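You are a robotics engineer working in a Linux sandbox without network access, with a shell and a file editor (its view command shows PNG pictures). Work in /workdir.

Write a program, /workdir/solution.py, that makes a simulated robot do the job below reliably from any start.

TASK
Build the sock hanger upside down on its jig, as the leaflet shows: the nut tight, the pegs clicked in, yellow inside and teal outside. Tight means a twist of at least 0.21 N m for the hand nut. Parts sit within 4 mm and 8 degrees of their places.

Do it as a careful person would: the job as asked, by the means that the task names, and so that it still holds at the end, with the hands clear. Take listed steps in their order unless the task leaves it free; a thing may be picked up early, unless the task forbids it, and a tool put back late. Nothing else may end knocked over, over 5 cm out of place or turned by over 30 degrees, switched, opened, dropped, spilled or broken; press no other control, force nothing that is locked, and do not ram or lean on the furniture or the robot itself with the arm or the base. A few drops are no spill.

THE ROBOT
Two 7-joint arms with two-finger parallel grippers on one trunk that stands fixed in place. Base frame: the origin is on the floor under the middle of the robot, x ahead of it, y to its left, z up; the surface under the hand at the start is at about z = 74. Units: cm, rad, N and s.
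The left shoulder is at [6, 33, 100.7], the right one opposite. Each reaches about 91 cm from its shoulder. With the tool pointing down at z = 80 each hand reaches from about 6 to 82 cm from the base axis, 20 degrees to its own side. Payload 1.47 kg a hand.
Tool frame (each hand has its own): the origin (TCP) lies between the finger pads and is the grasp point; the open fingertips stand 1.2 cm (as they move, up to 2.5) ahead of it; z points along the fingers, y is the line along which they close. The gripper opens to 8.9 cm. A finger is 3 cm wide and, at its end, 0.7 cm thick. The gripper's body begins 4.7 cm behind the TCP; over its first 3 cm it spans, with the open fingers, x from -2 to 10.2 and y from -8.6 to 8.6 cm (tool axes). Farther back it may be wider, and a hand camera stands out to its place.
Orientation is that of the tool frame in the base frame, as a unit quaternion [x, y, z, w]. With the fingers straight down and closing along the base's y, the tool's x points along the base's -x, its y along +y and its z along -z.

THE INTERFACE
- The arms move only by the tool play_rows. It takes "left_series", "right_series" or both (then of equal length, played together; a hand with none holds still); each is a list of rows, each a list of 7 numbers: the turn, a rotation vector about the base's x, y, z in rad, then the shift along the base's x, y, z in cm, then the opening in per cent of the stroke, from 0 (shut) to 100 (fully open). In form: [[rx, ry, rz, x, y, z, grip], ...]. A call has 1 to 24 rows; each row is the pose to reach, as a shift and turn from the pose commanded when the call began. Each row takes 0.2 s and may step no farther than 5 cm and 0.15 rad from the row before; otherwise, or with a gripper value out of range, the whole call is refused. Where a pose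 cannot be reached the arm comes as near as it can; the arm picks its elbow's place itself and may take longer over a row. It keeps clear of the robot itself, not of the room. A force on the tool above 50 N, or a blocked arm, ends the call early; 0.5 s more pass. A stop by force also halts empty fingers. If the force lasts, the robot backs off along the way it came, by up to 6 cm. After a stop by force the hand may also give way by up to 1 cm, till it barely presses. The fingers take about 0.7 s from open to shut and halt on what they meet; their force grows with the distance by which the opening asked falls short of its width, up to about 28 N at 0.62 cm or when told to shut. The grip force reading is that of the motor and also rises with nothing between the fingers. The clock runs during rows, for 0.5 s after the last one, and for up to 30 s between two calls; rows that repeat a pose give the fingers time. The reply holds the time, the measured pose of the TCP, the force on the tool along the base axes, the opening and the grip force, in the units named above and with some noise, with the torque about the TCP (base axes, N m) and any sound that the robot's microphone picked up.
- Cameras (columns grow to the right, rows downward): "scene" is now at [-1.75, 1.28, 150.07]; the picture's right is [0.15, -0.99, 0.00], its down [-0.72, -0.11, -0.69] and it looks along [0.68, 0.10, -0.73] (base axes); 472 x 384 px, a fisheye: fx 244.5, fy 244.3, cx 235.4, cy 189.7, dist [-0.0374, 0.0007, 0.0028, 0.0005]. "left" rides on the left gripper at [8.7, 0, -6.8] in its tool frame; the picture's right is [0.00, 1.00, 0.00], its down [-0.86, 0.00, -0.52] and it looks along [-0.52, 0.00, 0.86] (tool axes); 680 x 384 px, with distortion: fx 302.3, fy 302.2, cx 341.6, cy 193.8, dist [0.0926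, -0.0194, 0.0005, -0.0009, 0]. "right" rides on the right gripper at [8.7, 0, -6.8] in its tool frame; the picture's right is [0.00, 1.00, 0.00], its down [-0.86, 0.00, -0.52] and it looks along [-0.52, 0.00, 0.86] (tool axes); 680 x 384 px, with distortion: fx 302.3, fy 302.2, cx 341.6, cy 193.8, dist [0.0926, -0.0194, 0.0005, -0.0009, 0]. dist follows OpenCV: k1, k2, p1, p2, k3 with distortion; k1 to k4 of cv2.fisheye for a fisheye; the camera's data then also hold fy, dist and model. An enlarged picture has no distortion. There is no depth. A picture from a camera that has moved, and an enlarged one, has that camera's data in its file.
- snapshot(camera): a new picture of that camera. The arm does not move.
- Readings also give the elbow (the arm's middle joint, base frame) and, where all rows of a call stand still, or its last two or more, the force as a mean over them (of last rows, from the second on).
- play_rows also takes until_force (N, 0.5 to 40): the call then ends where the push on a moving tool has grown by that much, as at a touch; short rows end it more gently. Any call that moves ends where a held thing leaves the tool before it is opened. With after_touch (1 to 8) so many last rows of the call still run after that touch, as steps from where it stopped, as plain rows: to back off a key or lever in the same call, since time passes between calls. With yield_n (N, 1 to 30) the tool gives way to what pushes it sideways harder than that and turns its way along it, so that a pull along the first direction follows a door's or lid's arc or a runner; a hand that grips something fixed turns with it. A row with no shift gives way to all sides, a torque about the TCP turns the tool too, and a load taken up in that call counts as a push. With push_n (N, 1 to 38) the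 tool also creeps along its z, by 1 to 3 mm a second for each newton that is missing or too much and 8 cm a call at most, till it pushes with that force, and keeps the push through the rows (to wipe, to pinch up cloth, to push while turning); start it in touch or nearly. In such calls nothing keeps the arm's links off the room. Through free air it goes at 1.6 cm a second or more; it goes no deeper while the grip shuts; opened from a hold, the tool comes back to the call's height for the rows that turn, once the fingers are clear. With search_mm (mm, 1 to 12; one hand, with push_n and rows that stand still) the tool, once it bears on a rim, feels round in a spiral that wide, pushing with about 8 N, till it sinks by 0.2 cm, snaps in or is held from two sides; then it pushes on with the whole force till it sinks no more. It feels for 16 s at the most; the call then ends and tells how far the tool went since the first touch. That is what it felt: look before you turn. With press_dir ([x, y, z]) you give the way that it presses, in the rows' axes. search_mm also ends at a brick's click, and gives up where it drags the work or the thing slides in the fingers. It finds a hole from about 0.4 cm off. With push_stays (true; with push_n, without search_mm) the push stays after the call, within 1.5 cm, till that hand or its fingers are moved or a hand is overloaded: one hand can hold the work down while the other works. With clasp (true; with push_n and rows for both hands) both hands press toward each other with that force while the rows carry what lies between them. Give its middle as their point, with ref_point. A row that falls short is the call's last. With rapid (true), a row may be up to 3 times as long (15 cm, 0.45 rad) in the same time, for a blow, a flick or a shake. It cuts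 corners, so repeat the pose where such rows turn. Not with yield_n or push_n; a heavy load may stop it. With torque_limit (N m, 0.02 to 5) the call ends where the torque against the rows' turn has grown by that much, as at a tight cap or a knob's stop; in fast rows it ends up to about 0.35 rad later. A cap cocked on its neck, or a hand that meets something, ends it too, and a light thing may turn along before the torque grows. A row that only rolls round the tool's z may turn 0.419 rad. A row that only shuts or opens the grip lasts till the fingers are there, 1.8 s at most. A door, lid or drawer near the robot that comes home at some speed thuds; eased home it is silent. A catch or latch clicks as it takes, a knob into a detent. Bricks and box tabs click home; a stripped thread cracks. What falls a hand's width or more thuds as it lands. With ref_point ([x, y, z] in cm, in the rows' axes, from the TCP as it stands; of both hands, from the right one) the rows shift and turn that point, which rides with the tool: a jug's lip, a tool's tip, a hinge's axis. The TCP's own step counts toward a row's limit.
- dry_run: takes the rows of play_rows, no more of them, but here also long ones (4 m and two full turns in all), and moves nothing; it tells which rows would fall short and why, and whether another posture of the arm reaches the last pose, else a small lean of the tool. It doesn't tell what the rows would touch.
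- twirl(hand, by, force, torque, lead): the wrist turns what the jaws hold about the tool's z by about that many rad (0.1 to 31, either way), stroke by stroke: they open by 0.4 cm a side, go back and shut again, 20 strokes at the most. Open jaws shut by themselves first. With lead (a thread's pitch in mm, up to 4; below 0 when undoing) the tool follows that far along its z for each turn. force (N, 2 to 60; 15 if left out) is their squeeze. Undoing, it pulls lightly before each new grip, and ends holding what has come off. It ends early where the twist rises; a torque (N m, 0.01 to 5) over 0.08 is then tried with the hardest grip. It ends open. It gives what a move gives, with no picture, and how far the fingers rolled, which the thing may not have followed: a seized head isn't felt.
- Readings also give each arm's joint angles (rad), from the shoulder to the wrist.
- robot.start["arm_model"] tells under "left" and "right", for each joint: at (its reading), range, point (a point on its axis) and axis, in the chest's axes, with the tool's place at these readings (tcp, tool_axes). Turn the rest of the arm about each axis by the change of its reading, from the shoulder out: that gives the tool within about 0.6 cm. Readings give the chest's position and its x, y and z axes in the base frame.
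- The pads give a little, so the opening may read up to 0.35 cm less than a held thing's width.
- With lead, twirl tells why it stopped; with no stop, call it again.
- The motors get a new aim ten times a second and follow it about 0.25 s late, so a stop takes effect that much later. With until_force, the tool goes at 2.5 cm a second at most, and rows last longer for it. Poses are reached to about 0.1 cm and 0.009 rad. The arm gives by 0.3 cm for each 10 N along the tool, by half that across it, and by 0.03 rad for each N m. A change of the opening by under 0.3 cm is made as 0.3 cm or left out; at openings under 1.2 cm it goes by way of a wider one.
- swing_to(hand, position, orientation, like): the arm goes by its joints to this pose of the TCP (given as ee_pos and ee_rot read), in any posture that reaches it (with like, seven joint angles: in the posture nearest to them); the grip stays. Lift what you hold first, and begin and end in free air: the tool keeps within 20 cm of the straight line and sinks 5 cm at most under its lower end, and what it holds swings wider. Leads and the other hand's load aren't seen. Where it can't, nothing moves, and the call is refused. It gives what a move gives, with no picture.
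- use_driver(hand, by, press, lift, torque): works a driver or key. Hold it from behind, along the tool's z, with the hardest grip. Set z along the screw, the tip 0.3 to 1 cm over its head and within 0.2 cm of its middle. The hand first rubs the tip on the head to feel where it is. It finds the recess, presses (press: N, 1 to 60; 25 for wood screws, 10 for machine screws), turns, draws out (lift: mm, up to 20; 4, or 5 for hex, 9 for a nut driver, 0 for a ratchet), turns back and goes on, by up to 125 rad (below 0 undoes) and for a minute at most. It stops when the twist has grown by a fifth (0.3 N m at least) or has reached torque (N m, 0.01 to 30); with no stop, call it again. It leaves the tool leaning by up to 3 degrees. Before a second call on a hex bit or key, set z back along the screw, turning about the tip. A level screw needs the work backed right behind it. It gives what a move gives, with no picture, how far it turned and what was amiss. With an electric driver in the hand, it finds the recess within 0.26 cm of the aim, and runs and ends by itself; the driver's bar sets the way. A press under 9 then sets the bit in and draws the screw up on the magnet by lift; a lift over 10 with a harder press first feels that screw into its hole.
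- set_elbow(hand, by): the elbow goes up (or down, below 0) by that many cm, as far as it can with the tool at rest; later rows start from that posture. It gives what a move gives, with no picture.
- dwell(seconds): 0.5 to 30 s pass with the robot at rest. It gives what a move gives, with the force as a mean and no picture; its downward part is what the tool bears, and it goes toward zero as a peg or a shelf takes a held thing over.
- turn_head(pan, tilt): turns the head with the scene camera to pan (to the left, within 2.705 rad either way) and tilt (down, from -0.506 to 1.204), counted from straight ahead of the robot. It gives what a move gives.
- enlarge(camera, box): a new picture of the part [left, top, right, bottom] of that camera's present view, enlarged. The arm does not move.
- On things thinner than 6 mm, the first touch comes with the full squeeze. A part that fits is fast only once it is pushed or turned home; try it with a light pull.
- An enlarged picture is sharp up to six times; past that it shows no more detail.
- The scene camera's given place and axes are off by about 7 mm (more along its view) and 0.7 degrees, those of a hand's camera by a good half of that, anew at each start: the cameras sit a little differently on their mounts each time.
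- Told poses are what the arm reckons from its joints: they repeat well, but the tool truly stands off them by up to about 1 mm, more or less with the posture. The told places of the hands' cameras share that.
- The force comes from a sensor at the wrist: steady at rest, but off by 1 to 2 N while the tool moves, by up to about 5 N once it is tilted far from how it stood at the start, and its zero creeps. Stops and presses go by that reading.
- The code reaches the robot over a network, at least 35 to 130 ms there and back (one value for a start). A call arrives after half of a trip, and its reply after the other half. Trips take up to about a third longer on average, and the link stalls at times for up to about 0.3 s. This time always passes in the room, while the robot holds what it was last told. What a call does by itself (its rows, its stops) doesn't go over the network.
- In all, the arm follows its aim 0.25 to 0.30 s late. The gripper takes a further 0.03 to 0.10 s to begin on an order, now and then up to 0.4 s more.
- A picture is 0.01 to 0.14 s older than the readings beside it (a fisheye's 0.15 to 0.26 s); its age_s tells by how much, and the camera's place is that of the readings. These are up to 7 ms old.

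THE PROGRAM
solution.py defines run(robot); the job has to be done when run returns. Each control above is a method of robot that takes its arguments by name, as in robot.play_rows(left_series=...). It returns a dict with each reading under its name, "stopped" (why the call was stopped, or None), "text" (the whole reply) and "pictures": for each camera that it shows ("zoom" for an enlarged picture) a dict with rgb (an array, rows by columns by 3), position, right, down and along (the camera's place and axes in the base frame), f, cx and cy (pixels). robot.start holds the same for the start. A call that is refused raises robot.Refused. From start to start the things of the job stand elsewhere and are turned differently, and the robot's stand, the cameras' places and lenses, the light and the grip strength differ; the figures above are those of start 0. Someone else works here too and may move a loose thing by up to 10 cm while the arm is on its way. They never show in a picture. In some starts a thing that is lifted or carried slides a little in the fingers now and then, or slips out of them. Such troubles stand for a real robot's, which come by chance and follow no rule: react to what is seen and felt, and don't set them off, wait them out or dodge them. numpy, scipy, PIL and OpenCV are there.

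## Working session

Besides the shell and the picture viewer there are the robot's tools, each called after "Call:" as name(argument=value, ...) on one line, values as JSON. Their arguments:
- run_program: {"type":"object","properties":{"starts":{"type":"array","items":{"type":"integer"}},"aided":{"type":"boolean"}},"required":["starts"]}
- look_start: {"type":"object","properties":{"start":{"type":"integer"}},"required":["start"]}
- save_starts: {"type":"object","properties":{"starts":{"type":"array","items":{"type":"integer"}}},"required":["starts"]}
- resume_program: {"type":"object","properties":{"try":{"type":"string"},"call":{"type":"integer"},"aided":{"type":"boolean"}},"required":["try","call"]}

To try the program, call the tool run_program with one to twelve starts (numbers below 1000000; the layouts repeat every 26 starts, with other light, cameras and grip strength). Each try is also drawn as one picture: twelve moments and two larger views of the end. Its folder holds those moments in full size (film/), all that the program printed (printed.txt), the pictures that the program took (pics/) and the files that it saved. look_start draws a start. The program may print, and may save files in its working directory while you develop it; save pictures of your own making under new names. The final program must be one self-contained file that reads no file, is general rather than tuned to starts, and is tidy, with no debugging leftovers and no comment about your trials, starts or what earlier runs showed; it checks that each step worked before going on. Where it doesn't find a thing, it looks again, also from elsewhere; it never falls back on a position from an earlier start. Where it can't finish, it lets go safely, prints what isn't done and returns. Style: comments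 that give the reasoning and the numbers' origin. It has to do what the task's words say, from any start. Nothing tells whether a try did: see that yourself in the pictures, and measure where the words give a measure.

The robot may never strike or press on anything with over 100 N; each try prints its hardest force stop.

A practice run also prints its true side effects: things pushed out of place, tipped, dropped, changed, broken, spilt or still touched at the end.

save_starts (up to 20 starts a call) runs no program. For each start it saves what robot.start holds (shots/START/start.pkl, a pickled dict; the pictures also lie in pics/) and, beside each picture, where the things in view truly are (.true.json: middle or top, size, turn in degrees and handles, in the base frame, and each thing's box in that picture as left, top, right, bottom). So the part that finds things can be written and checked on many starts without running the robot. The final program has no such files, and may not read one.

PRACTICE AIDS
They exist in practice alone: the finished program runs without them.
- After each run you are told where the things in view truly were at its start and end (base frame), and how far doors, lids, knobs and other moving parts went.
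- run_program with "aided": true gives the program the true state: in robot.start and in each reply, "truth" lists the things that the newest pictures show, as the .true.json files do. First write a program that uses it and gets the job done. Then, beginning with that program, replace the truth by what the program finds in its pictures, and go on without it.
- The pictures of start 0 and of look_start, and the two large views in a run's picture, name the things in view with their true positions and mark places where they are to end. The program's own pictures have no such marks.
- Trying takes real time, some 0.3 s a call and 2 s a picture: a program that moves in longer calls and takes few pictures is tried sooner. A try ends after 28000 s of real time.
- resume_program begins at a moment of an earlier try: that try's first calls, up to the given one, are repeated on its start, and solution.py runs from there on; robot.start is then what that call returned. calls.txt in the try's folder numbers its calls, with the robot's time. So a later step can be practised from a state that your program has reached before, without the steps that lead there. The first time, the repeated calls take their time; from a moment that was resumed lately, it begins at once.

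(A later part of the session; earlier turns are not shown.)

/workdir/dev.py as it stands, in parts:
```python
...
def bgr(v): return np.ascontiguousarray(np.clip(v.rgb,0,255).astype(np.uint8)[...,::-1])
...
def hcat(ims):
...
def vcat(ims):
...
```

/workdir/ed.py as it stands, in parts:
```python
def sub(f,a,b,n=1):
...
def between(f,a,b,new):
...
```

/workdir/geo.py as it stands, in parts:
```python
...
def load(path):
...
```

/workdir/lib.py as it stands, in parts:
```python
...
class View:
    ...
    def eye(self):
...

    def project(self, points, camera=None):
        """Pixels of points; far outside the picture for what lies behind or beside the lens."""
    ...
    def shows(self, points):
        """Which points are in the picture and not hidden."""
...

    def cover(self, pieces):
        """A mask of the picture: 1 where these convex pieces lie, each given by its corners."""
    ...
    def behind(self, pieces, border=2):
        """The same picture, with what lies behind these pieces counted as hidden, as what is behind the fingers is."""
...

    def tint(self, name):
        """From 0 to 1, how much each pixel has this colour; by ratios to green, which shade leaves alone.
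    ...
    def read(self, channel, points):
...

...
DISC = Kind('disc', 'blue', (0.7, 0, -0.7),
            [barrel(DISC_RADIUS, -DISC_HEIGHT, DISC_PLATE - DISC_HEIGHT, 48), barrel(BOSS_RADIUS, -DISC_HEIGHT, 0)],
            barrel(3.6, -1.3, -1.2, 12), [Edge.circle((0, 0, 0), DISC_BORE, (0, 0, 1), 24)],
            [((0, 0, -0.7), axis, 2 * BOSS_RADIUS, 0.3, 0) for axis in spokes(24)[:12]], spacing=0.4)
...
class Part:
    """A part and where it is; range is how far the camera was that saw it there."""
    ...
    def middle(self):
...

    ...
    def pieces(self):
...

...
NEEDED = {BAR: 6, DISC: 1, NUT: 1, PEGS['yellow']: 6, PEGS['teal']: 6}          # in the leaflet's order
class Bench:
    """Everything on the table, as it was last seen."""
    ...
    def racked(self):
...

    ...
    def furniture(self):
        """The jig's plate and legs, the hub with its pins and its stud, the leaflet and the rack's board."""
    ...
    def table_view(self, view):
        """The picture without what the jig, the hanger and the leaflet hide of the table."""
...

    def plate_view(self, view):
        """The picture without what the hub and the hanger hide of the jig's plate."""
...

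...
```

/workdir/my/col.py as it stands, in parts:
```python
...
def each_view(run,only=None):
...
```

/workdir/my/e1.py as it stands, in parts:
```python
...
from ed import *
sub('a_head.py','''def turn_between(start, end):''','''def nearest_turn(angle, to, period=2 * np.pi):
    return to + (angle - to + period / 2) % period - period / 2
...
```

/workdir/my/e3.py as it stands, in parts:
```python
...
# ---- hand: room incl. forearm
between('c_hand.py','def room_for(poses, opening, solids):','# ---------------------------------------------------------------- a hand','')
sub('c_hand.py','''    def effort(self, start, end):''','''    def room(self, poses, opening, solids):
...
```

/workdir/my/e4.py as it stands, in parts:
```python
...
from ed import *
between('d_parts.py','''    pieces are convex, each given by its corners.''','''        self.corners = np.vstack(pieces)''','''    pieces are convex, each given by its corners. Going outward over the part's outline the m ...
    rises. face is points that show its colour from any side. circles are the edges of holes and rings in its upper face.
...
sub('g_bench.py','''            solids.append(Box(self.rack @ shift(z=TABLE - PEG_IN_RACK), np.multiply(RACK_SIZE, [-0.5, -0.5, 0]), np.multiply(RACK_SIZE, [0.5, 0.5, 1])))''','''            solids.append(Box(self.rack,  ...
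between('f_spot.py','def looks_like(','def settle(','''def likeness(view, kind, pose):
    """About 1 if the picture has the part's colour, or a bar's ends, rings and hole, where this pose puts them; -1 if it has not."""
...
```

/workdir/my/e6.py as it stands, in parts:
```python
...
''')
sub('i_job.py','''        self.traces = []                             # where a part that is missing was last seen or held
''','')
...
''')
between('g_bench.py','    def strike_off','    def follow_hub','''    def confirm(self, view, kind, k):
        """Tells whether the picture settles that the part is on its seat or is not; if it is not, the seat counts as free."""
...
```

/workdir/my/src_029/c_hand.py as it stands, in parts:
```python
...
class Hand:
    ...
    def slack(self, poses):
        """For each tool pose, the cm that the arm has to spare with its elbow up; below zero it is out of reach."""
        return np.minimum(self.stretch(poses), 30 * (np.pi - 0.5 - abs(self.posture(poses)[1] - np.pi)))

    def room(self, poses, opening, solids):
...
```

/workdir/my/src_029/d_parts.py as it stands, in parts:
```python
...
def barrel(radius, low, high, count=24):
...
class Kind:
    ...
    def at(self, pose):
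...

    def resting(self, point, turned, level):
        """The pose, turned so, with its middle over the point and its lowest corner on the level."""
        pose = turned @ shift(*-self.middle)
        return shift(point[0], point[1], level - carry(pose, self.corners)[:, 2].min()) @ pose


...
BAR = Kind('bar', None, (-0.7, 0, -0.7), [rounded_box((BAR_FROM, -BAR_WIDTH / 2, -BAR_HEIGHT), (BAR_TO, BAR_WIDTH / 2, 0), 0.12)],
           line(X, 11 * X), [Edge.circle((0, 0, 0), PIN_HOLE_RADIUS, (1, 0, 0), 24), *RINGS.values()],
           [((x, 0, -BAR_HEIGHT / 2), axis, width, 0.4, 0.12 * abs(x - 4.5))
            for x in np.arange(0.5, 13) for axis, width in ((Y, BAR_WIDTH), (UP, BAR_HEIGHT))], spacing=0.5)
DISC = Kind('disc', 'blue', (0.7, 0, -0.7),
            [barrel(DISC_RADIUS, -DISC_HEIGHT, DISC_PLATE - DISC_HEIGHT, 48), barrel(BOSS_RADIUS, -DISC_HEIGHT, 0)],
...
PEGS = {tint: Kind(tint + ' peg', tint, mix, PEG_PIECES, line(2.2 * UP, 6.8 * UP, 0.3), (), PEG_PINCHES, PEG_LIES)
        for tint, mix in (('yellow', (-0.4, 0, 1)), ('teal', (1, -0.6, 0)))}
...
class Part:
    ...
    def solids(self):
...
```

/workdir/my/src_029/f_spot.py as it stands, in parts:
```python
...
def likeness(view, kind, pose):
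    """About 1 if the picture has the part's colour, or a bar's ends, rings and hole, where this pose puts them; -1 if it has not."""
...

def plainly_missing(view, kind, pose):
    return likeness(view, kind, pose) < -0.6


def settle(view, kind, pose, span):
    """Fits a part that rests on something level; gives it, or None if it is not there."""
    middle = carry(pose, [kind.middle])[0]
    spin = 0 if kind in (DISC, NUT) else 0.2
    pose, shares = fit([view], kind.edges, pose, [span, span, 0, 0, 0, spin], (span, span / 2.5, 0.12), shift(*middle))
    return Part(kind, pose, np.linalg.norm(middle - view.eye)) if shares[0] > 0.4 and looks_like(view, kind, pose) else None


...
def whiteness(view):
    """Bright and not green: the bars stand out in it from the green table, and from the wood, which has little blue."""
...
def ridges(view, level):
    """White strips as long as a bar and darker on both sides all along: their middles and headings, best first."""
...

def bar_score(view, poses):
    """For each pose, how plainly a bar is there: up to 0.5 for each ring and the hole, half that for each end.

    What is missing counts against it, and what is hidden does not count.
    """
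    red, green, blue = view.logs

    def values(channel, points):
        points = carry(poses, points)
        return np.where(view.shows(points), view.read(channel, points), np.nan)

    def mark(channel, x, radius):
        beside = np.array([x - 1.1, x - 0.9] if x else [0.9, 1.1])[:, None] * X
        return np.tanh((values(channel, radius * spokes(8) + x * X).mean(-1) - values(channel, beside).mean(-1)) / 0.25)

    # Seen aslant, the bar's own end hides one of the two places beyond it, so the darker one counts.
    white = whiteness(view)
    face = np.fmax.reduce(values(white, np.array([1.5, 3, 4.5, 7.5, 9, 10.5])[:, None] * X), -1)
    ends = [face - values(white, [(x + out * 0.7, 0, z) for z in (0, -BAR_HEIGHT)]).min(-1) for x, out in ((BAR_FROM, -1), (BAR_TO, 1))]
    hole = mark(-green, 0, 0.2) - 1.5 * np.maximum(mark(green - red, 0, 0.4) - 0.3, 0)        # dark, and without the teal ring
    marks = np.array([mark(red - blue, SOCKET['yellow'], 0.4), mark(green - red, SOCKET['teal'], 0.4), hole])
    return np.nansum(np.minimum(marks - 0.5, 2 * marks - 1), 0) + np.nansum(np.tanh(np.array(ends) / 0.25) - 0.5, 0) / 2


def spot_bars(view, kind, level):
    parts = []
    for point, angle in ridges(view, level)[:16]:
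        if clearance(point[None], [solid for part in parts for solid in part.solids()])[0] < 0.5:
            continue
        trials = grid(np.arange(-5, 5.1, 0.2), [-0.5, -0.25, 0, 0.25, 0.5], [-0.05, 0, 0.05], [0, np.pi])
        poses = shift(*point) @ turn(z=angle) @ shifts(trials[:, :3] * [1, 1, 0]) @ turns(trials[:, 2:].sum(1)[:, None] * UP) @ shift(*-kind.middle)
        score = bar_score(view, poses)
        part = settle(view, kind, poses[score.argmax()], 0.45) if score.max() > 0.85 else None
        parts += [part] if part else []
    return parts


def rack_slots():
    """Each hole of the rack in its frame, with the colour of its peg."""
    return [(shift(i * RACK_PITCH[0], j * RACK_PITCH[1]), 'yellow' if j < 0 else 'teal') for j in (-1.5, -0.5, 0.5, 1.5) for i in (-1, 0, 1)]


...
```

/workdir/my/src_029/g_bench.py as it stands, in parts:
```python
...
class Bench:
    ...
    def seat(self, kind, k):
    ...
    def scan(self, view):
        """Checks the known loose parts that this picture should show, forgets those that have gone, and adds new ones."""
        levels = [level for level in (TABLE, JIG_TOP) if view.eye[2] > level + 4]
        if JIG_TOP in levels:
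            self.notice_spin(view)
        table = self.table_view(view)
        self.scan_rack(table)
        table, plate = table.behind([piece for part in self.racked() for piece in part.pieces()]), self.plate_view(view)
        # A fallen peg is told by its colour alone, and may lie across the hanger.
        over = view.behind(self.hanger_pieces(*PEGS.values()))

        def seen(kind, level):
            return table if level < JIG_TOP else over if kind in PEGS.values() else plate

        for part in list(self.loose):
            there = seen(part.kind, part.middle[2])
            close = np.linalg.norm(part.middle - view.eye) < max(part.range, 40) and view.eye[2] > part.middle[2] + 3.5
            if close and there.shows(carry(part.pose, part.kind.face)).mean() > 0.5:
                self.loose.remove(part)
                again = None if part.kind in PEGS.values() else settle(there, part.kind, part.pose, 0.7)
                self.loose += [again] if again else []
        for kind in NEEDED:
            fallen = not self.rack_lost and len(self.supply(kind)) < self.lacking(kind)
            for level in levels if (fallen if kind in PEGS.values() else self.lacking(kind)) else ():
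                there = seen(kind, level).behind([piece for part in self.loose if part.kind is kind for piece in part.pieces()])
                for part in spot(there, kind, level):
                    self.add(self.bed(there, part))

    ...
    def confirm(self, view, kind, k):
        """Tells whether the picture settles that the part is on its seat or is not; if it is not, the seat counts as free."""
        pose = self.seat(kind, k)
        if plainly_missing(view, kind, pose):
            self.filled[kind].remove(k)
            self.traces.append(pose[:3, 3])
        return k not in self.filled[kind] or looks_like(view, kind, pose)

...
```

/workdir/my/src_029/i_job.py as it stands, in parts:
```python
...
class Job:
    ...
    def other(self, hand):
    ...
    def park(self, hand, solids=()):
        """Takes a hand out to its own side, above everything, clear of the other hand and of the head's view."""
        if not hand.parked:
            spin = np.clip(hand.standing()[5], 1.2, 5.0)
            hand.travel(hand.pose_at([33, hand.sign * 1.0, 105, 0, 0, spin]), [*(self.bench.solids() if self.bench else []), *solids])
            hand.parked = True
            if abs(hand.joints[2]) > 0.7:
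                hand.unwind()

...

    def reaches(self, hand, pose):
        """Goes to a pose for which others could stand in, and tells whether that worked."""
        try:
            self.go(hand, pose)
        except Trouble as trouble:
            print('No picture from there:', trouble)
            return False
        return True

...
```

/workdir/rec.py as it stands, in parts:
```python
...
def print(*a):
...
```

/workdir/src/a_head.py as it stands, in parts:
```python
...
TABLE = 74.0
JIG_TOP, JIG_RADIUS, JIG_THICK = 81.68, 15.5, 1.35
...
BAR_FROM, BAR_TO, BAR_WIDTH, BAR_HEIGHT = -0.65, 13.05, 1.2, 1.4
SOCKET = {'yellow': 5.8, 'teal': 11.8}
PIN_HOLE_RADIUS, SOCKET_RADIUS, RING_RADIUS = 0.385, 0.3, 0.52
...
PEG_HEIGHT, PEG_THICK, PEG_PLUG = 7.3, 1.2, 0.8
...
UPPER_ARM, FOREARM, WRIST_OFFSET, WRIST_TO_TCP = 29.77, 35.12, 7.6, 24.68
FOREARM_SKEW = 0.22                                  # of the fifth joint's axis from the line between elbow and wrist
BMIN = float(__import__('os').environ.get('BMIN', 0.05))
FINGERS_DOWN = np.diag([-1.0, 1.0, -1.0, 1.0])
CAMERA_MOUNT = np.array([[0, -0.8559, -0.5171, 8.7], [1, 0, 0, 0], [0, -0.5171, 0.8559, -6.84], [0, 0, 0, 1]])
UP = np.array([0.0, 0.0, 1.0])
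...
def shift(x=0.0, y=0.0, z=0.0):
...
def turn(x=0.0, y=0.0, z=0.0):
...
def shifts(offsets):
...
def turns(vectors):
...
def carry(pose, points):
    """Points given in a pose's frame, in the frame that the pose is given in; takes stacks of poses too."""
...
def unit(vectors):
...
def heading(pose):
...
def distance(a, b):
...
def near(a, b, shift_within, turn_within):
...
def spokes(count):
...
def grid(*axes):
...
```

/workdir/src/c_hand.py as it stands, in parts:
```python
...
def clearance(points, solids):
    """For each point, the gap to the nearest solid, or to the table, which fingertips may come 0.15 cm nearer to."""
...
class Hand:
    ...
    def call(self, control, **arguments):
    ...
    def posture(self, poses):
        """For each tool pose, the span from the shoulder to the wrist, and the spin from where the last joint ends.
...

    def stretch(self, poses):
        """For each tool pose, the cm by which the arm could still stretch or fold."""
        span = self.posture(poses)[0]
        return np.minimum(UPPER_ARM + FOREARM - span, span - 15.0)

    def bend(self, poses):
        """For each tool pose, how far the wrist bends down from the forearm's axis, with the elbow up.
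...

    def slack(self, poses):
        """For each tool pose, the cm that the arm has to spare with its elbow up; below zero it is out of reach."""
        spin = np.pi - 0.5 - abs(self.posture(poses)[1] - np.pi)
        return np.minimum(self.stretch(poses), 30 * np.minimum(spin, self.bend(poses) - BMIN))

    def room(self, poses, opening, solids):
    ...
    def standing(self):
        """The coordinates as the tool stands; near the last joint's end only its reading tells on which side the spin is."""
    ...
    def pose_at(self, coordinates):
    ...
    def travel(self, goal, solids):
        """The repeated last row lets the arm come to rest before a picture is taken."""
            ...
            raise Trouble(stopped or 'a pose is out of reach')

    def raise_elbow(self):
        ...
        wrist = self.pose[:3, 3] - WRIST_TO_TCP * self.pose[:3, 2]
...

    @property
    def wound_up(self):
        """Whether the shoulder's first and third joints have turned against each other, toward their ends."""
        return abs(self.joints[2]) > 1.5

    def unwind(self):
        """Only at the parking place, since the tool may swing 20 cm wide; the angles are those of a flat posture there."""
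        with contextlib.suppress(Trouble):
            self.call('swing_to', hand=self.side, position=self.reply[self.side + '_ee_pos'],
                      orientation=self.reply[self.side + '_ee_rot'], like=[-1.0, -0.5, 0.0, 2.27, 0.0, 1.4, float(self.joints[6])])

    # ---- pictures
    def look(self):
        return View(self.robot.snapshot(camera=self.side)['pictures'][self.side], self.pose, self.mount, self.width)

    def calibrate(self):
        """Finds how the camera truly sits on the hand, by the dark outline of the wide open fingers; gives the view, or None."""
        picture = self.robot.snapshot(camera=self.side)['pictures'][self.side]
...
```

```bash
cd /workdir; python3 - <<'E'
from ed import *
sub('a_head.py',"BMIN = float(__import__('os').environ.get('BMIN', 0.05))\n","")
sub('c_hand.py','''        spin = np.pi - 0.5 - abs(self.posture(poses)[1] - np.pi)
        return np.minimum(self.stretch(poses), 30 * np.minimum(spin, self.bend(poses) - BMIN))
''','''        return np.minimum(self.stretch(poses), 30 * (np.pi - 0.5 - abs(self.posture(poses)[1] - np.pi)))
''')
# stretch now includes the bend; it moves below bend()
sub('c_hand.py','''    def stretch(self, poses):
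        """For each tool pose, the cm by which the arm could still stretch or fold."""
        span = self.posture(poses)[0]
        return np.minimum(UPPER_ARM + FOREARM - span, span - 15.0)

''','')
sub('c_hand.py','''    def slack(self, poses):''','''    def stretch(self, poses):
        """For each tool pose, the cm by which the arm could still stretch or fold, or its wrist straighten; a rad counts 30 cm."""
        span = self.posture(poses)[0]
        return np.minimum(np.minimum(UPPER_ARM + FOREARM - span, span - 15.0), 30 * (self.bend(poses) - 0.05))

    def slack(self, poses):''')
between('c_hand.py','    @property\n    def wound_up','    # ---- pictures','''    @property
    def flipped(self):
        return self.joints[5] < -0.3 or abs(self.joints[4]) > 2.2

    @property
    def wound_up(self):
        """Whether the shoulder's first and third joints have turned against each other, toward their ends."""
        return abs(self.joints[2]) > 1.5

    def unwind(self, pose):
        """Only at the parking place, since the tool may swing 20 cm wide; the angles are those of a flat posture there."""
        like = [-1.0, -0.5, 0.0, 2.27, 0.0, 1.4, float(self.sign * (self.posture(pose)[1] - np.pi))]
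        with contextlib.suppress(Trouble):
            self.call('swing_to', hand=self.side, position=pose[:3, 3].tolist(),
                      orientation=Rotation.from_matrix(pose[:3, :3]).as_quat().tolist(), like=like)

''')
between('i_job.py','        if not hand.parked:\n            spin','    def reaches','''        if hand.parked:
            return
        pose = hand.pose_at([33, hand.sign * 1.0, 105, 0, 0, np.clip(hand.standing()[5], 1.2, 5.0)])
        try:
            hand.travel(pose, [*(self.bench.solids() if self.bench else []), *solids])
        except Trouble:
            if distance(hand.pose, pose) > 12:       # an ill posture falls short even here, and is mended by the swing
                raise
        hand.parked = True
        if hand.flipped or abs(hand.joints[2]) > 0.7 or not near(hand.pose, pose, 1, 0.1):
            hand.unwind(pose)

    def go(self, hand, pose):
        self.park(self.other(hand))
        if hand.flipped or hand.wound_up and not hand.kind:
            self.park(hand)
        hand.parked = False
        hand.travel(pose, self.bench.solids())

''')

# ---- missing parts
between('f_spot.py','def plainly_missing','def settle','''def pixels_for(view, point, length):
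    return max(1, round(length * view.focal[0] / np.linalg.norm(point - view.eye)))


def plainly_missing(view, kind, pose):
    """Glare may bleach a face and a pose may be off, so the colour has to be lacking up to 0.8 cm round the whole shape."""
    if kind is BAR:
        return likeness(view, kind, pose) < -0.6
    shape, width = view.cover(kind.at(pose)), 2 * pixels_for(view, pose[:3, 3], 0.8) + 1
    colour = (view.tint(kind.tint) > 0.5) * cv2.dilate(shape, np.ones((width, width))) * (1 - view.hidden)
    return view.shows(carry(pose, kind.face)).mean() > 0.5 and colour.sum() < 0.08 * (shape * (1 - view.hidden)).sum()


''')
sub('g_bench.py','''        pose = self.seat(kind, k)
        if plainly_missing(view, kind, pose):
''','''        pose = self.seat(kind, k)
        if kind in PEGS.values():                    # the socket's ring has the peg's colour
            view = view.behind([carry(pose, barrel(RING_RADIUS + 0.4, PEG_PLUG, PEG_PLUG))])
        if plainly_missing(view, kind, pose):
''')

# ---- rolled bars
sub('d_parts.py','''for axis, width in ((Y, BAR_WIDTH), (UP, BAR_HEIGHT))], spacing=0.5)''','''for axis, width in ((Y, BAR_WIDTH), (UP, BAR_HEIGHT))],
           [turn(x=quarter * np.pi / 2) for quarter in range(4)], spacing=0.5)''')
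sub('d_parts.py','''    def resting(self, point, turned, level):''','''    def nearest_lie(self, pose):
        return max(self.lies, key=lambda lie: lie[2, :3] @ pose[2, :3])

    def resting(self, point, turned, level):''')
between('f_spot.py','def bar_score','def rack_slots','''def bar_score(view, poses):
    """For each pose, how plainly a bar is there: up to 0.5 for each ring and the hole, half that for each end.

    What is missing counts against it, and what is hidden does not count. A bar that has rolled shows little
    but its ends and perhaps the hole from below, so it starts from 0.5.
    """
    red, green, blue = view.logs

    def values(channel, points, rise=0.0):
        points = carry(poses, points) + rise * UP
        return np.where(view.shows(points), view.read(channel, points), np.nan)

    def mark(channel, x, radius, z=0.0):
        beside = np.array([x - 1.1, x - 0.9] if x else [0.9, 1.1])[:, None] * X + z * UP
        return np.tanh((values(channel, radius * spokes(8) + [x, 0, z]).mean(-1) - values(channel, beside).mean(-1)) / 0.25)

    # Seen aslant, the bar's own end hides one of the two places beyond it, so the darker one counts.
    white, half = whiteness(view), BAR_HEIGHT / 2
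    face = np.fmax.reduce(values(white, grid([1.5, 3, 4.5, 7.5, 9, 10.5], [0], [-half]), half), -1)
    beyond = np.minimum(*[values(white, grid([BAR_FROM - 0.7, BAR_TO + 0.7], [0], [-half]), rise) for rise in (half, -half)])
    ends = np.nansum(np.tanh((face[:, None] - beyond) / 0.25) - 0.5, -1) / 2
    hole = mark(-green, 0, 0.2) - 1.5 * np.maximum(mark(green - red, 0, 0.4) - 0.3, 0)        # dark, and without the teal ring
    marks = np.array([mark(red - blue, SOCKET['yellow'], 0.4), mark(green - red, SOCKET['teal'], 0.4), hole, mark(-green, 0, 0.2, -BAR_HEIGHT)])
    rolled, facing = poses[:, 2, 2] < 0.7, (unit(view.eye - poses[:, :3, 3]) * poses[:, :3, 2]).sum(-1)
    shown = [(facing > 0.35) | ~rolled] * 3 + [facing < -0.35]
    return np.nansum(np.where(shown, np.minimum(marks - 0.5, 2 * marks - 1), 0), 0) + ends + 0.5 * rolled


def bar_lies(centres):
    """For frames in a bar's middle with x along it, its poses on each of its sides and either way round; upright ones first."""
    return np.array([centres @ turn(z=end) @ lie @ shift(*-BAR.middle) for lie in BAR.lies for end in (0, np.pi)])


def likeliest_lie(view, pose):
    """A rolled bar's pose as its marks show it; where they do not tell, it stays as it was thought to be."""
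    poses = np.array([pose, *bar_lies(pose @ shift(*BAR.middle))])
    return poses[(bar_score(view, poses) + 0.3 * (np.arange(len(poses)) == 0)).argmax()]


def spot_bars(view, kind, level):
    parts, trials = [], grid(np.arange(-5, 5.1, 0.2), [-0.5, -0.25, 0, 0.25, 0.5], [-0.05, 0, 0.05])
    for point, angle in ridges(view, level)[:16]:
        if clearance(point[None], [solid for part in parts for solid in part.solids()])[0] < 0.5:
            continue
        lies = bar_lies(shift(*point) @ turn(z=angle) @ shifts(trials * [1, 1, 0]) @ turns(trials[:, 2:] * UP))
        for poses in np.vstack(lies[:2]), np.vstack(lies[2:]):
            score = bar_score(view, poses)
            if score.max() > 0.85:
                parts += filter(None, [settle(view, kind, poses[score.argmax()], 0.45)])
                break
    return parts


''')
sub('g_bench.py','''                again = None if part.kind in PEGS.values() else settle(there, part.kind, part.pose, 0.7)
''','''                pose = likeliest_lie(there, part.pose) if part.kind is BAR and not part.upright else part.pose
                again = None if part.kind in PEGS.values() else settle(there, part.kind, pose, 0.7)
''')
E
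./build.sh rec.py; cat evb.py | head -60; cat my/v1.py
```

```text
"""recall of the bar detector on start pictures and logged pictures"""
import sys,os,json,glob,time
from dev import *
def bench_for(start):
    v=View(start['pictures']['scene']); c=spot_hub(v)
    if c is None: return None
    l=spot_leaflet(v,c)
    return Bench(c,l) if l is not None else None
def cases():
    for S in sorted(os.listdir('shots'),key=int):
        r=pickle.load(open(f'shots/{S}/start.pkl','rb')); b=bench_for(r)
        if b is None: continue
        class R:
            start=r
            def snapshot(s,camera): return r
        for side in ('left','right'):
            h=Hand(R(),side); v=h.calibrate() or h.look()
            T=json.load(open(f'shots/{S}/pics/000_{side}.true.json'))['things']+json.load(open(f'shots/{S}/pics/000_scene.true.json'))['things']
            yield f'{S}{side[0]}',b,v,T
    for run,last in RUNS:
        L,V=calibrated_views('runs/'+run); ST=pickle.load(open(f'runs/{run}/states.pkl','rb'))
        st=pickle.loads(ST[min(ST)]); b=Bench(np.zeros(3),np.eye(4)); b.__dict__.update(st['bench'])
        for k,v in V.items():
            if v.tool is not None and 6<k<last: yield f'{run}:{k}',b,v,L[k][2]['truth']
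RUNS=[('019_start1',116),('019_start3',165)]
if __name__=='__main__':
    n=m=fp=0; t0=time.process_time(); errs=[]
    for name,b,v,T in cases():
        if any('arm' in t['name'] and 75<t['centre'][2] and t['centre'][2]!=82.4 for t in T): continue
        v=b.table_view(v); found=[p for p in spot_bars(v,TABLE) if clearance(p.middle[None],b.furniture())[0]>0.2]
        true={tuple(t['centre']):t for t in T if 'arm' in t['name'] and t['centre'][2]<75}
        for c,t in true.items():
            pose=BAR.resting(c,turn(z=np.radians(t['yaw'])),TABLE); sh=v.shows(carry(pose,BAR.face)).mean(); rg=np.linalg.norm(v.eye-c)
            hit=[p for p in found if distance(p.pose,pose)<1.0]; found=[p for p in found if p not in hit]
            errs+=[distance(p.pose,pose) for p in hit]
            if sh>0.7 and rg<48:
                n+=1; m+=bool(hit)
                if not hit: print('miss',name,c,'shown %.2f range %.0f'%(sh,rg))
        for p in found: fp+=1; print('false',name,p.middle.round(1),round(np.degrees(heading(p.pose))),'range %.0f'%p.range)
    print(m,'of',n,'false',fp,'err',np.percentile(errs,[50,90,100]),'cpu',time.process_time()-t0)
import sys; sys.path.insert(0,'/workdir'); sys.path.insert(0,'/workdir/my')
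from col import *
sel=list(map(int,sys.argv[2:]))
V={i:v for i,s,v,T in each_view(sys.argv[1],set(sel) or None)}
if not sel: print(sorted(V)); sys.exit()
ims=[cv2.putText(bgr(V[k]),str(k),(5,20),0,0.7,(0,0,255),2) for k in sel]
cv2.imwrite('my/a.png',vcat([hcat(ims[i:i+2]) for i in range(0,len(ims),2)]))
```

```bash
cd /workdir; cat > my/evb2.py <<'E'
import sys,glob; sys.path.insert(0,'/workdir'); sys.path.insert(0,'/workdir/my')
from col import *
KINDS={k.name:k for k in NEEDED}
def bench_at(S,i):
    c=max([k for k in S if k<=i],default=min(S)); st=pickle.loads(S[c]); b=Bench(np.zeros(3),np.eye(4)); b.__dict__.update(st['bench'])
    b.loose=[Part(KINDS[n],p,r) for n,p,r in st['loose']]; b.filled={KINDS[n]:v for n,v in st['filled'].items()}
    return b
if __name__=='__main__':
  for run in sys.argv[1:]:
    S=pickle.load(open(run+'/states.pkl','rb')); n=0; ok=0
    for i,s,v,T in each_view(run):
        b=bench_at(S,i)
        if v.hidden is None or b.filled[DISC] and i%3: continue
        true=[t for t in T if 'arm' in t['name']]
        for lev,vv in ((TABLE,b.table_view(v).behind([q for p in b.racked() for q in p.pieces()])),(JIG_TOP,b.plate_view(v))):
            if v.eye[2]<lev+4: continue
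            for p in spot_bars(vv,BAR,lev):
                away=np.linalg.norm((p.middle-b.jig[:3,3])[:2])
                if away>(JIG_RADIUS if lev>TABLE else 62) or clearance(p.middle[None],b.furniture())[0]<0.2: continue
                t=min(true,key=lambda t:np.linalg.norm(p.middle-t['centre']),default=None); d=np.linalg.norm(p.middle-t['centre']) if t else 99
                if p.upright and d<1.5 and t.get('tilt',0)<10: ok+=1
                elif not p.upright or d<1.5: print(run[5:],i,'lev',lev,'roll %.0f'%np.degrees(np.arccos(p.pose[2,2].clip(-1,1))),p.middle.round(1),'hd %.0f'%np.degrees(heading(p.pose)),'range %.0f'%p.range,'d %.1f'%d,t and (t['centre'],t['yaw'],t.get('tilt')),flush=True)
        n+=1
    print(run,n,'views',ok,'upright ok',flush=True)
E
(python3 my/evb2.py runs/027_start{112,106,107,110,117,118} > my/e1.txt & python3 my/evb2.py runs/027_start{119,122,123,124,127,128} > my/e2.txt; wait); cat my/e1.txt my/e2.txt | cut -c1-170
```

```text
027_start112 25 lev 81.68 roll 180 [ 72.6 -13.1  82.4] hd -30 range 14 d 5.7 ([68.5, -10.6, 85.5], -30.0, 1)
027_start112 30 lev 74.0 roll 180 [74.8 18.5 74.7] hd 101 range 39 d 0.3 ([74.7, 18.2, 74.7], 101.0, 0)
027_start112 39 lev 74.0 roll 180 [81.2 22.7 74.7] hd 79 range 42 d 0.2 ([81.3, 22.9, 74.7], 79.0, 0)
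027_start112 53 lev 74.0 roll 180 [73.8 23.8 74.7] hd 99 range 39 d 5.7 ([74.7, 18.2, 74.7], 101.0, 0)
027_start112 81 lev 74.0 roll 180 [73.5 24.3 74.7] hd 49 range 60 d 0.0 ([73.5, 24.3, 74.7], 49.0, 180)
027_start112 83 lev 74.0 roll 180 [73.5 24.3 74.7] hd 49 range 34 d 0.0 ([73.5, 24.3, 74.7], 49.0, 180)
027_start112 85 lev 74.0 roll 180 [73.5 24.3 74.7] hd 49 range 35 d 0.0 ([73.5, 24.3, 74.7], 49.0, 180)
027_start112 90 lev 74.0 roll 180 [73.5 24.3 74.7] hd 49 range 48 d 0.0 ([73.5, 24.3, 74.7], 49.0, 180)
027_start112 95 lev 74.0 roll 180 [73.8 24.4 74.7] hd 49 range 28 d 0.3 ([73.5, 24.3, 74.7], 49.0, 180)
027_start112 114 lev 74.0 roll 180 [74.1 25.  74.7] hd -131 range 29 d 0.9 ([73.5, 24.3, 74.7], 49.0, 180)
027_start112 125 lev 74.0 roll 180 [73.8 24.4 74.7] hd 49 range 37 d 0.3 ([73.5, 24.3, 74.7], 49.0, 180)
027_start112 127 lev 74.0 roll 180 [74.  24.5 74.7] hd 49 range 45 d 0.5 ([73.5, 24.3, 74.7], 49.0, 180)
027_start112 134 lev 74.0 roll 180 [73.5 24.1 74.7] hd 49 range 63 d 0.2 ([73.5, 24.3, 74.7], 49.0, 180)
027_start112 136 lev 74.0 roll 180 [73.3 24.1 74.7] hd 49 range 48 d 0.3 ([73.5, 24.3, 74.7], 49.0, 180)
027_start112 146 lev 74.0 roll 180 [73.6 24.4 74.7] hd 49 range 32 d 0.1 ([73.5, 24.3, 74.7], 49.0, 180)
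027_start112 148 lev 74.0 roll 180 [73.9 24.3 74.7] hd 49 range 40 d 0.4 ([73.5, 24.3, 74.7], 49.0, 180)
027_start112 172 lev 74.0 roll 180 [73.7 24.3 74.7] hd 49 range 36 d 0.2 ([73.5, 24.3, 74.7], 49.0, 180)
027_start112 176 lev 74.0 roll 180 [73.6 24.4 74.7] hd 49 range 48 d 0.2 ([73.5, 24.3, 74.7], 49.0, 180)
027_start112 183 lev 74.0 roll 180 [73.5 24.3 74.7] hd 49 range 34 d 0.0 ([73.5, 24.3, 74.7], 49.0, 180)
027_start112 198 lev 74.0 roll 180 [73.5 24.3 74.7] hd 49 range 37 d 0.0 ([73.5, 24.3, 74.7], 49.0, 180)
027_start112 218 lev 74.0 roll 180 [73.8 24.4 74.7] hd 49 range 36 d 0.3 ([73.5, 24.3, 74.7], 49.0, 180)
027_start112 220 lev 74.0 roll 180 [74.  24.5 74.7] hd 49 range 46 d 0.5 ([73.5, 24.3, 74.7], 49.0, 180)
027_start112 237 lev 74.0 roll 180 [73.5 24.4 74.7] hd 49 range 35 d 0.1 ([73.5, 24.3, 74.7], 49.0, 180)
027_start112 239 lev 74.0 roll 180 [73.6 24.4 74.7] hd 49 range 32 d 0.1 ([73.5, 24.3, 74.7], 49.0, 180)
027_start112 241 lev 74.0 roll 180 [73.9 24.3 74.7] hd 49 range 40 d 0.4 ([73.5, 24.3, 74.7], 49.0, 180)
runs/027_start112 81 views 31 upright ok
027_start106 18 lev 74.0 roll 180 [75.4 28.5 74.7] hd -84 range 23 d 0.4 ([75.5, 28.9, 74.7], 96.0, 0)
027_start106 47 lev 74.0 roll 90 [53.4 19.9 74.7] hd 176 range 27 d 5.8 ([59.1, 20.9, 74.7], 176.0, 0)
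027_start106 47 lev 74.0 roll 180 [65.5 20.1 74.7] hd -7 range 32 d 6.5 ([59.1, 20.9, 74.7], 176.0, 0)
runs/027_start106 23 views 28 upright ok
027_start107 13 lev 74.0 roll 180 [43.5 14.5 74.7] hd -118 range 35 d 0.3 ([43.6, 14.8, 74.7], 63.0, 0)
027_start107 21 lev 74.0 roll 180 [52.4 17.  74.7] hd -111 range 20 d 0.3 ([52.4, 17.3, 74.7], 69.0, 0)
027_start107 47 lev 74.0 roll 180 [24.8 17.7 74.7] hd -58 range 38 d 6.2 ([28.0, 12.4, 74.7], 122.0, 0)
027_start107 276 lev 74.0 roll 90 [ 15.6 -32.6  74.7] hd -90 range 31 d 29.7 ([33.0, -9.9, 82.4], -152.0, 0)
027_start107 330 lev 74.0 roll 90 [  3.5 -27.4  74.7] hd -175 range 66 d 35.1 ([33.0, -10.1, 82.4], -152.0, 0)
027_start107 381 lev 74.0 roll 180 [18.2 -7.1 74.7] hd -90 range 30 d 16.9 ([32.9, -10.0, 82.4], -153.0, 0)
runs/027_start107 44 views 21 upright ok
runs/027_start110 30 views 18 upright ok
027_start117 29 lev 74.0 roll 180 [62.1 31.4 74.7] hd 127 range 38 d 6.1 ([65.7, 26.5, 74.7], 127.0, 0)
027_start117 35 lev 74.0 roll 180 [62.3 31.3 74.7] hd 127 range 39 d 5.9 ([65.7, 26.5, 74.7], 127.0, 0)
027_start117 42 lev 74.0 roll 180 [57.6 44.1 74.7] hd 91 range 33 d 5.9 ([57.7, 38.2, 74.7], 91.0, 0)
027_start117 73 lev 74.0 roll 180 [60.2 18.1 74.7] hd 167 range 16 d 5.4 ([65.5, 16.9, 74.7], 167.0, 0)
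027_start117 73 lev 81.68 roll 90 [58.5  9.4 82.4] hd -91 range 14 d 3.0 ([61.1, 7.8, 82.4], 90.0, 0)
027_start117 118 lev 74.0 roll 180 [33.  17.  74.7] hd 13 range 47 d 15.8 ([48.8, 17.6, 74.7], 172.0, 0)
027_start117 124 lev 81.68 roll 180 [58.1  4.1 82.4] hd -61 range 35 d 4.7 ([61.1, 7.8, 82.4], 90.0, 0)
027_start117 158 lev 74.0 roll 180 [48.9 17.5 74.7] hd -8 range 40 d 0.2 ([48.8, 17.6, 74.7], 172.0, 0)
027_start117 160 lev 74.0 roll 180 [57.5 38.6 74.7] hd 91 range 44 d 0.5 ([57.7, 38.2, 74.7], 91.0, 0)
027_start117 188 lev 74.0 roll 180 [57.5 38.5 74.7] hd 91 range 46 d 0.4 ([57.7, 38.2, 74.7], 91.0, 0)
027_start117 414 lev 74.0 roll 180 [32.  -5.4 74.7] hd 7 range 39 d 22.5 ([53.1, -5.2, 82.4], -151.0, 0)
runs/027_start117 65 views 27 upright ok
027_start118 33 lev 74.0 roll 180 [ 28.1 -57.5  74.7] hd -179 range 63 d 50.5 ([60.8, -19.8, 82.4], -91.0, 0)
027_start118 78 lev 81.68 roll 180 [54.7 -3.2 82.4] hd -92 range 19 d 6.6 ([61.2, -2.2, 82.4], 88.0, 0)
027_start118 88 lev 74.0 roll 180 [ 79.6 -10.8  74.7] hd 179 range 26 d 12.7 ([73.1, -11.2, 85.6], -1.0, 0)
runs/027_start118 44 views 28 upright ok
027_start119 8 lev 74.0 roll 180 [ 22.7 -30.   74.7] hd -90 range 42 d 43.1 ([63.3, -15.5, 74.7], -87.0, 0)
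027_start119 8 lev 74.0 roll 180 [ 63.9 -21.1  74.7] hd -87 range 42 d 5.6 ([63.3, -15.5, 74.7], -87.0, 0)
027_start119 93 lev 74.0 roll 180 [ 24.7 -11.9  74.7] hd 1 range 29 d 11.9 ([33.7, -11.3, 82.4], -179.0, 0)
027_start119 112 lev 74.0 roll 180 [ 22.9 -28.5  74.7] hd -90 range 43 d 21.6 ([38.4, -15.6, 82.4], -150.0, 0)
027_start119 112 lev 74.0 roll 180 [ 63.9 -21.4  74.7] hd -87 range 42 d 6.0 ([63.3, -15.5, 74.7], -87.0, 0)
027_start119 456 lev 74.0 roll 180 [24.   7.5 74.7] hd 90 range 36 d 21.5 ([38.3, -6.5, 82.4], 150.0, 0)
027_start119 468 lev 74.0 roll 180 [24.8  7.1 74.7] hd 90 range 37 d 20.8 ([38.3, -6.7, 82.4], 151.0, 0)
runs/027_start119 47 views 22 upright ok
027_start122 8 lev 74.0 roll 180 [75.8 17.8 74.7] hd -112 range 33 d 5.7 ([77.8, 23.1, 74.7], -112.0, 0)
027_start122 14 lev 74.0 roll 180 [82.8 37.4 74.7] hd 55 range 54 d 0.4 ([82.5, 37.1, 74.7], 55.0, 0)
027_start122 14 lev 74.0 roll 90 [79.5 32.9 74.7] hd -126 range 49 d 5.2 ([82.5, 37.1, 74.7], 55.0, 0)
027_start122 19 lev 74.0 roll 180 [52.3 48.3 74.7] hd 85 range 30 d 6.2 ([51.8, 42.1, 74.7], -95.0, 0)
027_start122 49 lev 74.0 roll 180 [58.7 21.8 74.7] hd -177 range 27 d 6.6 ([65.3, 22.1, 74.7], 3.0, 0)
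027_start122 80 lev 74.0 roll 180 [70.8 22.4 74.7] hd -119 range 29 d 11.6 ([66.9, 14.7, 82.4], 61.0, 0)
027_start122 113 lev 74.0 roll 180 [44.9 27.5 74.7] hd 129 range 40 d 6.5 ([49.0, 22.5, 74.7], -51.0, 0)
runs/027_start122 49 views 23 upright ok
027_start123 14 lev 74.0 roll 180 [88.9 13.  74.7] hd 15 range 49 d 0.5 ([88.5, 12.7, 74.7], -165.0, 0)
027_start123 14 lev 74.0 roll 180 [62.  31.5 74.7] hd 89 range 49 d 0.9 ([62.1, 30.6, 74.7], -91.0, 0)
027_start123 46 lev 81.68 roll 180 [73.6  1.2 82.4] hd 31 range 22 d 5.8 ([68.6, -1.7, 82.4], 30.0, 0)
027_start123 59 lev 74.0 roll 180 [ 42.3 -38.8  74.7] hd 90 range 45 d 31.4 ([42.8, -7.4, 74.7], -86.0, 0)
027_start123 64 lev 74.0 roll 180 [ 42.1 -42.6  74.7] hd 90 range 49 d 34.5 ([61.0, -14.8, 82.4], -90.0, 0)
027_start123 75 lev 74.0 roll 180 [88.7 12.8 74.7] hd 15 range 40 d 0.2 ([88.5, 12.7, 74.7], -165.0, 0)
runs/027_start123 47 views 21 upright ok
027_start124 7 lev 74.0 roll 180 [53.  33.3 74.7] hd 89 range 46 d 2.0 ([52.8, 35.3, 74.7], 89.0, 0)
027_start124 9 lev 74.0 roll 180 [ 30.8 -18.6  74.7] hd 164 range 47 d 46.9 ([46.6, 25.5, 74.7], 66.0, 0)
027_start124 14 lev 74.0 roll 180 [77.6 31.2 74.7] hd 165 range 47 d 0.3 ([77.4, 31.0, 74.7], 165.0, 0)
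027_start124 14 lev 74.0 roll 180 [52.8 35.3 74.7] hd 89 range 44 d 0.1 ([52.8, 35.3, 74.7], 89.0, 0)
027_start124 18 lev 74.0 roll 180 [78.2 31.4 74.7] hd -10 range 27 d 0.9 ([77.4, 31.0, 74.7], 165.0, 0)
027_start124 30 lev 74.0 roll 180 [78.1 31.  74.7] hd -16 range 40 d 0.7 ([77.4, 31.0, 74.7], 165.0, 0)
027_start124 32 lev 74.0 roll 180 [65.4 29.6 74.7] hd 97 range 30 d 5.9 ([65.8, 23.7, 74.7], 98.0, 0)
027_start124 32 lev 74.0 roll 180 [53.  41.2 74.7] hd 89 range 30 d 5.9 ([52.8, 35.3, 74.7], 89.0, 0)
027_start124 47 lev 74.0 roll 180 [66.1 23.5 74.7] hd -82 range 27 d 0.4 ([65.8, 23.7, 74.7], 98.0, 0)
027_start124 55 lev 81.68 roll 180 [68.6 -0.4 82.4] hd 151 range 15 d 3.1 ([68.9, -0.4, 85.5], -30.0, 0)
027_start124 62 lev 74.0 roll 180 [84.1 29.5 74.7] hd -13 range 27 d 6.8 ([77.4, 31.0, 74.7], 165.0, 0)
027_start124 372 lev 74.0 roll 180 [34.5  6.5 74.7] hd 176 range 39 d 20.7 ([53.5, 9.0, 82.4], 146.0, 0)
runs/027_start124 53 views 23 upright ok
027_start127 8 lev 74.0 roll 180 [64.3 33.3 74.7] hd -133 range 39 d 0.9 ([65.1, 32.9, 74.7], -127.0, 0)
027_start127 42 lev 74.0 roll 180 [65.  32.9 74.7] hd -126 range 32 d 0.1 ([65.1, 32.9, 74.7], -127.0, 0)
027_start127 63 lev 74.0 roll 180 [48.2 59.  74.7] hd -19 range 26 d 0.0 ([48.2, 59.0, 74.7], -19.0, 0)
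027_start127 96 lev 74.0 roll 180 [24.8  7.4 74.7] hd 90 range 44 d 17.1 ([38.2, 14.7, 82.4], -152.0, 0)
027_start127 116 lev 74.0 roll 180 [21.2 17.4 74.7] hd 90 range 54 d 18.9 ([38.2, 14.7, 82.4], -152.0, 0)
027_start127 132 lev 74.0 roll 180 [24.5 15.  74.7] hd 90 range 21 d 15.8 ([38.3, 14.6, 82.4], -152.0, 0)
027_start127 438 lev 74.0 roll 90 [-14.8   8.1  74.7] hd 90 range 62 d 53.9 ([38.1, 14.8, 82.4], -151.0, 0)
runs/027_start127 49 views 20 upright ok
027_start128 14 lev 74.0 roll 180 [73.  22.5 74.7] hd -90 range 42 d 0.9 ([72.9, 23.4, 74.7], 90.0, 0)
027_start128 14 lev 81.68 roll 180 [53.7 12.  82.4] hd -95 range 22 d 14.8 ([52.8, 24.7, 74.7], -122.0, 0)
027_start128 18 lev 74.0 roll 180 [76.9 37.1 74.7] hd 29 range 29 d 0.2 ([76.8, 36.9, 74.7], 29.0, 0)
027_start128 24 lev 74.0 roll 180 [76.6 37.7 74.7] hd 34 range 29 d 0.8 ([76.8, 36.9, 74.7], 29.0, 0)
027_start128 26 lev 74.0 roll 180 [47.  43.2 74.7] hd 67 range 64 d 0.7 ([47.1, 42.5, 74.7], -113.0, 0)
027_start128 26 lev 81.68 roll 180 [49.5 11.4 82.4] hd -91 range 41 d 12.8 ([41.6, 18.0, 74.7], 59.0, 0)
027_start128 28 lev 74.0 roll 180 [61.2 30.7 74.7] hd 85 range 22 d 0.5 ([61.2, 30.2, 74.7], -96.0, 0)
027_start128 114 lev 74.0 roll 180 [45.7 22.6 74.7] hd -62 range 29 d 11.9 ([49.9, 14.6, 82.4], 119.0, 0)
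runs/027_start128 43 views 24 upright ok
```

```bash
cd /workdir; cat > my/v3.py <<'E'
import sys; sys.path.insert(0,'/workdir'); sys.path.insert(0,'/workdir/my')
from col import *
cases=[('112',30,(74.7,18.2)),('112',39,(81.3,22.9)),('112',83,(73.5,24.3)),('112',95,(73.5,24.3)),('106',18,(75.5,28.9)),('107',21,(52.4,17.3)),('127',63,(48.2,59)),('128',28,(61.2,30.2)),('124',47,(65.8,23.7)),('124',18,(77.4,31)),('128',18,(76.8,36.9)),('127',42,(65.1,32.9))]
ims=[]
for r,c,p in cases:
    for i,s,v,T in each_view('runs/027_start'+r,{c}):
        px=v.project(np.r_[p,74.7]); im=np.pad(bgr(v),((200,200),(200,200),(0,0))); x,y=(px+200).astype(int)
        w=int(9*302/np.linalg.norm(np.r_[p,74.7]-v.eye))
        ims.append(cv2.putText(cv2.resize(im[y-w:y+w,x-w:x+w],(320,320),interpolation=cv2.INTER_CUBIC),f'{r}:{c}',(5,20),0,0.6,(0,0,255),2))
cv2.imwrite('my/a.png',vcat([hcat(ims[i:i+4]) for i in range(0,len(ims),4)]))
E
python3 my/v3.py
```

```text
(no output)
```

View /workdir/my/a.png

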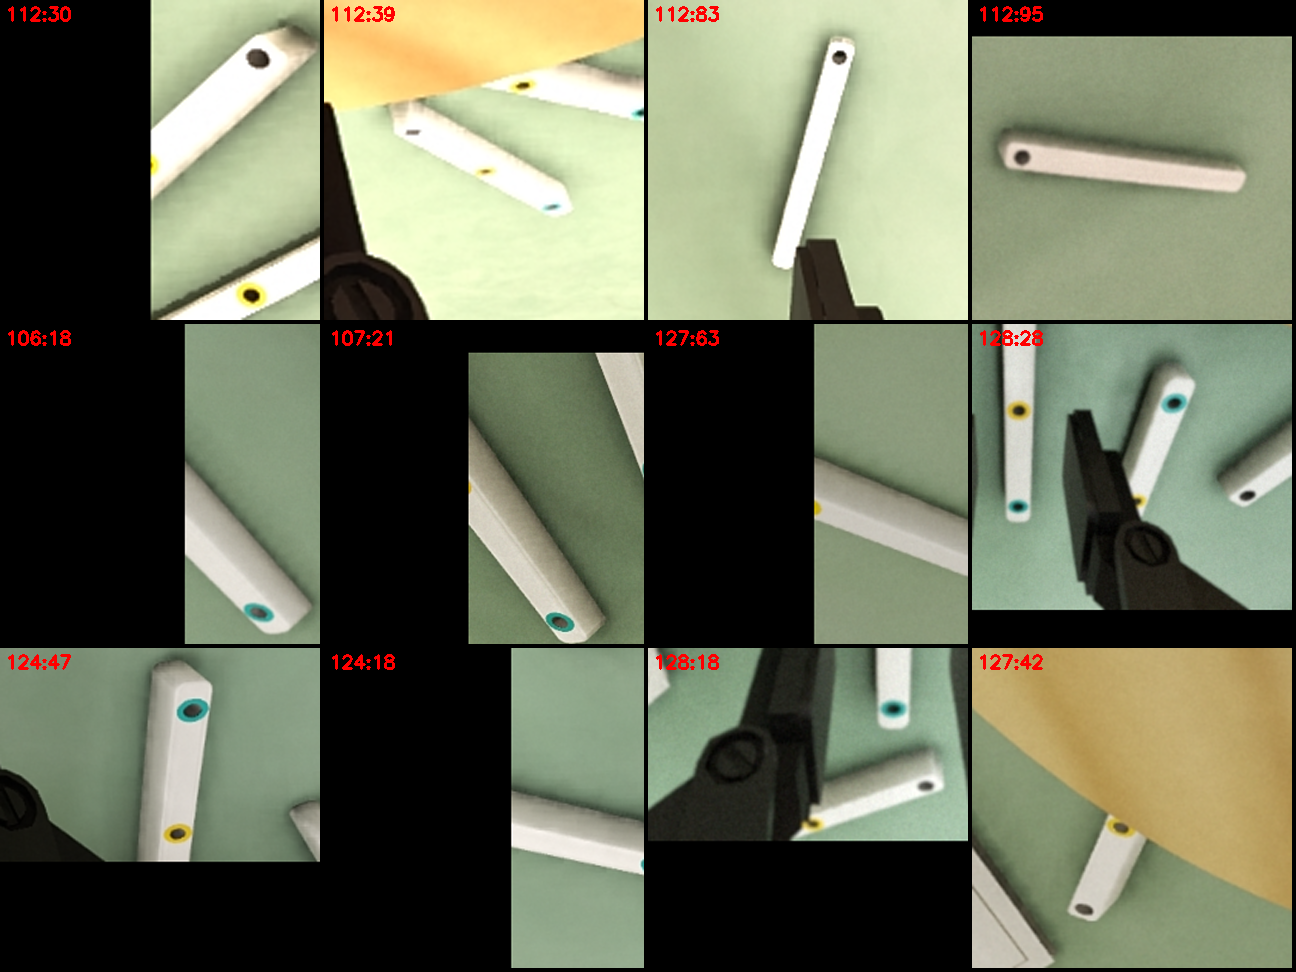

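```bash
cd /workdir; python3 - <<'E'
from ed import *
sub('f_spot.py','''    but its ends and perhaps the hole from below, so it starts from 0.5.
''','''    but its ends and perhaps the hole from below, so its ends count double.
''')
sub('f_spot.py',"+ ends + 0.5 * rolled","+ ends + rolled * (ends + 0.15)")
sub('f_spot.py','''        for poses in np.vstack(lies[:2]), np.vstack(lies[2:]):
            score = bar_score(view, poses)
            if score.max() > 0.85:
                parts += filter(None, [settle(view, kind, poses[score.argmax()], 0.45)])
                break
    return parts
''','''        # Any white strip might pass for a rolled bar, so that has to be near and nearly all in view.
        for poses, whole, farthest in ((np.vstack(lies[:2]), 0, np.inf), (np.vstack(lies[2:]), 0.85, 42)):
            score = bar_score(view, poses)
            if score.max() > 0.85:
                part = settle(view, kind, poses[score.argmax()], 0.45)
                if part and part.range < farthest and view.shows(carry(part.pose, kind.spine)).mean() >= whole:
                    parts.append(part)
                break
    return parts
''')
E
./build.sh rec.py; (python3 my/evb2.py runs/027_start{112,106,107,110,117,118} > my/e1.txt & python3 my/evb2.py runs/027_start{119,122,123,124,127,128} > my/e2.txt; wait); cat my/e1.txt my/e2.txt | cut -c1-170
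```

```text
027_start112 39 lev 74.0 roll 180 [81.2 22.7 74.7] hd 79 range 42 d 0.2 ([81.3, 22.9, 74.7], 79.0, 0)
027_start112 83 lev 74.0 roll 180 [73.5 24.3 74.7] hd 49 range 34 d 0.0 ([73.5, 24.3, 74.7], 49.0, 180)
027_start112 95 lev 74.0 roll 180 [73.8 24.4 74.7] hd 49 range 28 d 0.3 ([73.5, 24.3, 74.7], 49.0, 180)
027_start112 146 lev 74.0 roll 180 [73.6 24.4 74.7] hd 49 range 32 d 0.1 ([73.5, 24.3, 74.7], 49.0, 180)
027_start112 172 lev 74.0 roll 180 [73.7 24.3 74.7] hd 49 range 36 d 0.2 ([73.5, 24.3, 74.7], 49.0, 180)
027_start112 183 lev 74.0 roll 180 [73.5 24.3 74.7] hd 49 range 34 d 0.0 ([73.5, 24.3, 74.7], 49.0, 180)
027_start112 198 lev 74.0 roll 180 [73.5 24.3 74.7] hd 49 range 37 d 0.0 ([73.5, 24.3, 74.7], 49.0, 180)
027_start112 237 lev 74.0 roll 180 [73.5 24.4 74.7] hd 49 range 35 d 0.1 ([73.5, 24.3, 74.7], 49.0, 180)
027_start112 239 lev 74.0 roll 180 [73.6 24.4 74.7] hd 49 range 32 d 0.1 ([73.5, 24.3, 74.7], 49.0, 180)
runs/027_start112 81 views 31 upright ok
runs/027_start106 23 views 28 upright ok
027_start107 47 lev 74.0 roll 180 [24.8 17.7 74.7] hd -58 range 38 d 6.2 ([28.0, 12.4, 74.7], 122.0, 0)
runs/027_start107 44 views 21 upright ok
runs/027_start110 30 views 18 upright ok
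027_start117 73 lev 74.0 roll 180 [60.2 18.1 74.7] hd 167 range 16 d 5.4 ([65.5, 16.9, 74.7], 167.0, 0)
027_start117 81 lev 81.68 roll 180 [55.5  8.4 82.4] hd -60 range 19 d 3.5 ([54.9, 9.6, 85.6], 120.0, 1)
runs/027_start117 65 views 27 upright ok
027_start118 78 lev 81.68 roll 180 [54.7 -3.2 82.4] hd -92 range 19 d 6.6 ([61.2, -2.2, 82.4], 88.0, 0)
runs/027_start118 44 views 28 upright ok
027_start119 456 lev 74.0 roll 180 [24.   7.5 74.7] hd 90 range 36 d 21.5 ([38.3, -6.5, 82.4], 150.0, 0)
027_start119 468 lev 74.0 roll 180 [24.8  7.1 74.7] hd 90 range 37 d 20.8 ([38.3, -6.7, 82.4], 151.0, 0)
runs/027_start119 47 views 22 upright ok
runs/027_start122 49 views 23 upright ok
027_start123 46 lev 81.68 roll 180 [73.6  1.2 82.4] hd 31 range 22 d 5.8 ([68.6, -1.7, 82.4], 30.0, 0)
runs/027_start123 47 views 21 upright ok
runs/027_start124 53 views 24 upright ok
runs/027_start127 49 views 20 upright ok
027_start128 26 lev 81.68 roll 180 [49.5 11.4 82.4] hd -91 range 41 d 12.8 ([41.6, 18.0, 74.7], 59.0, 0)
runs/027_start128 43 views 24 upright ok
```

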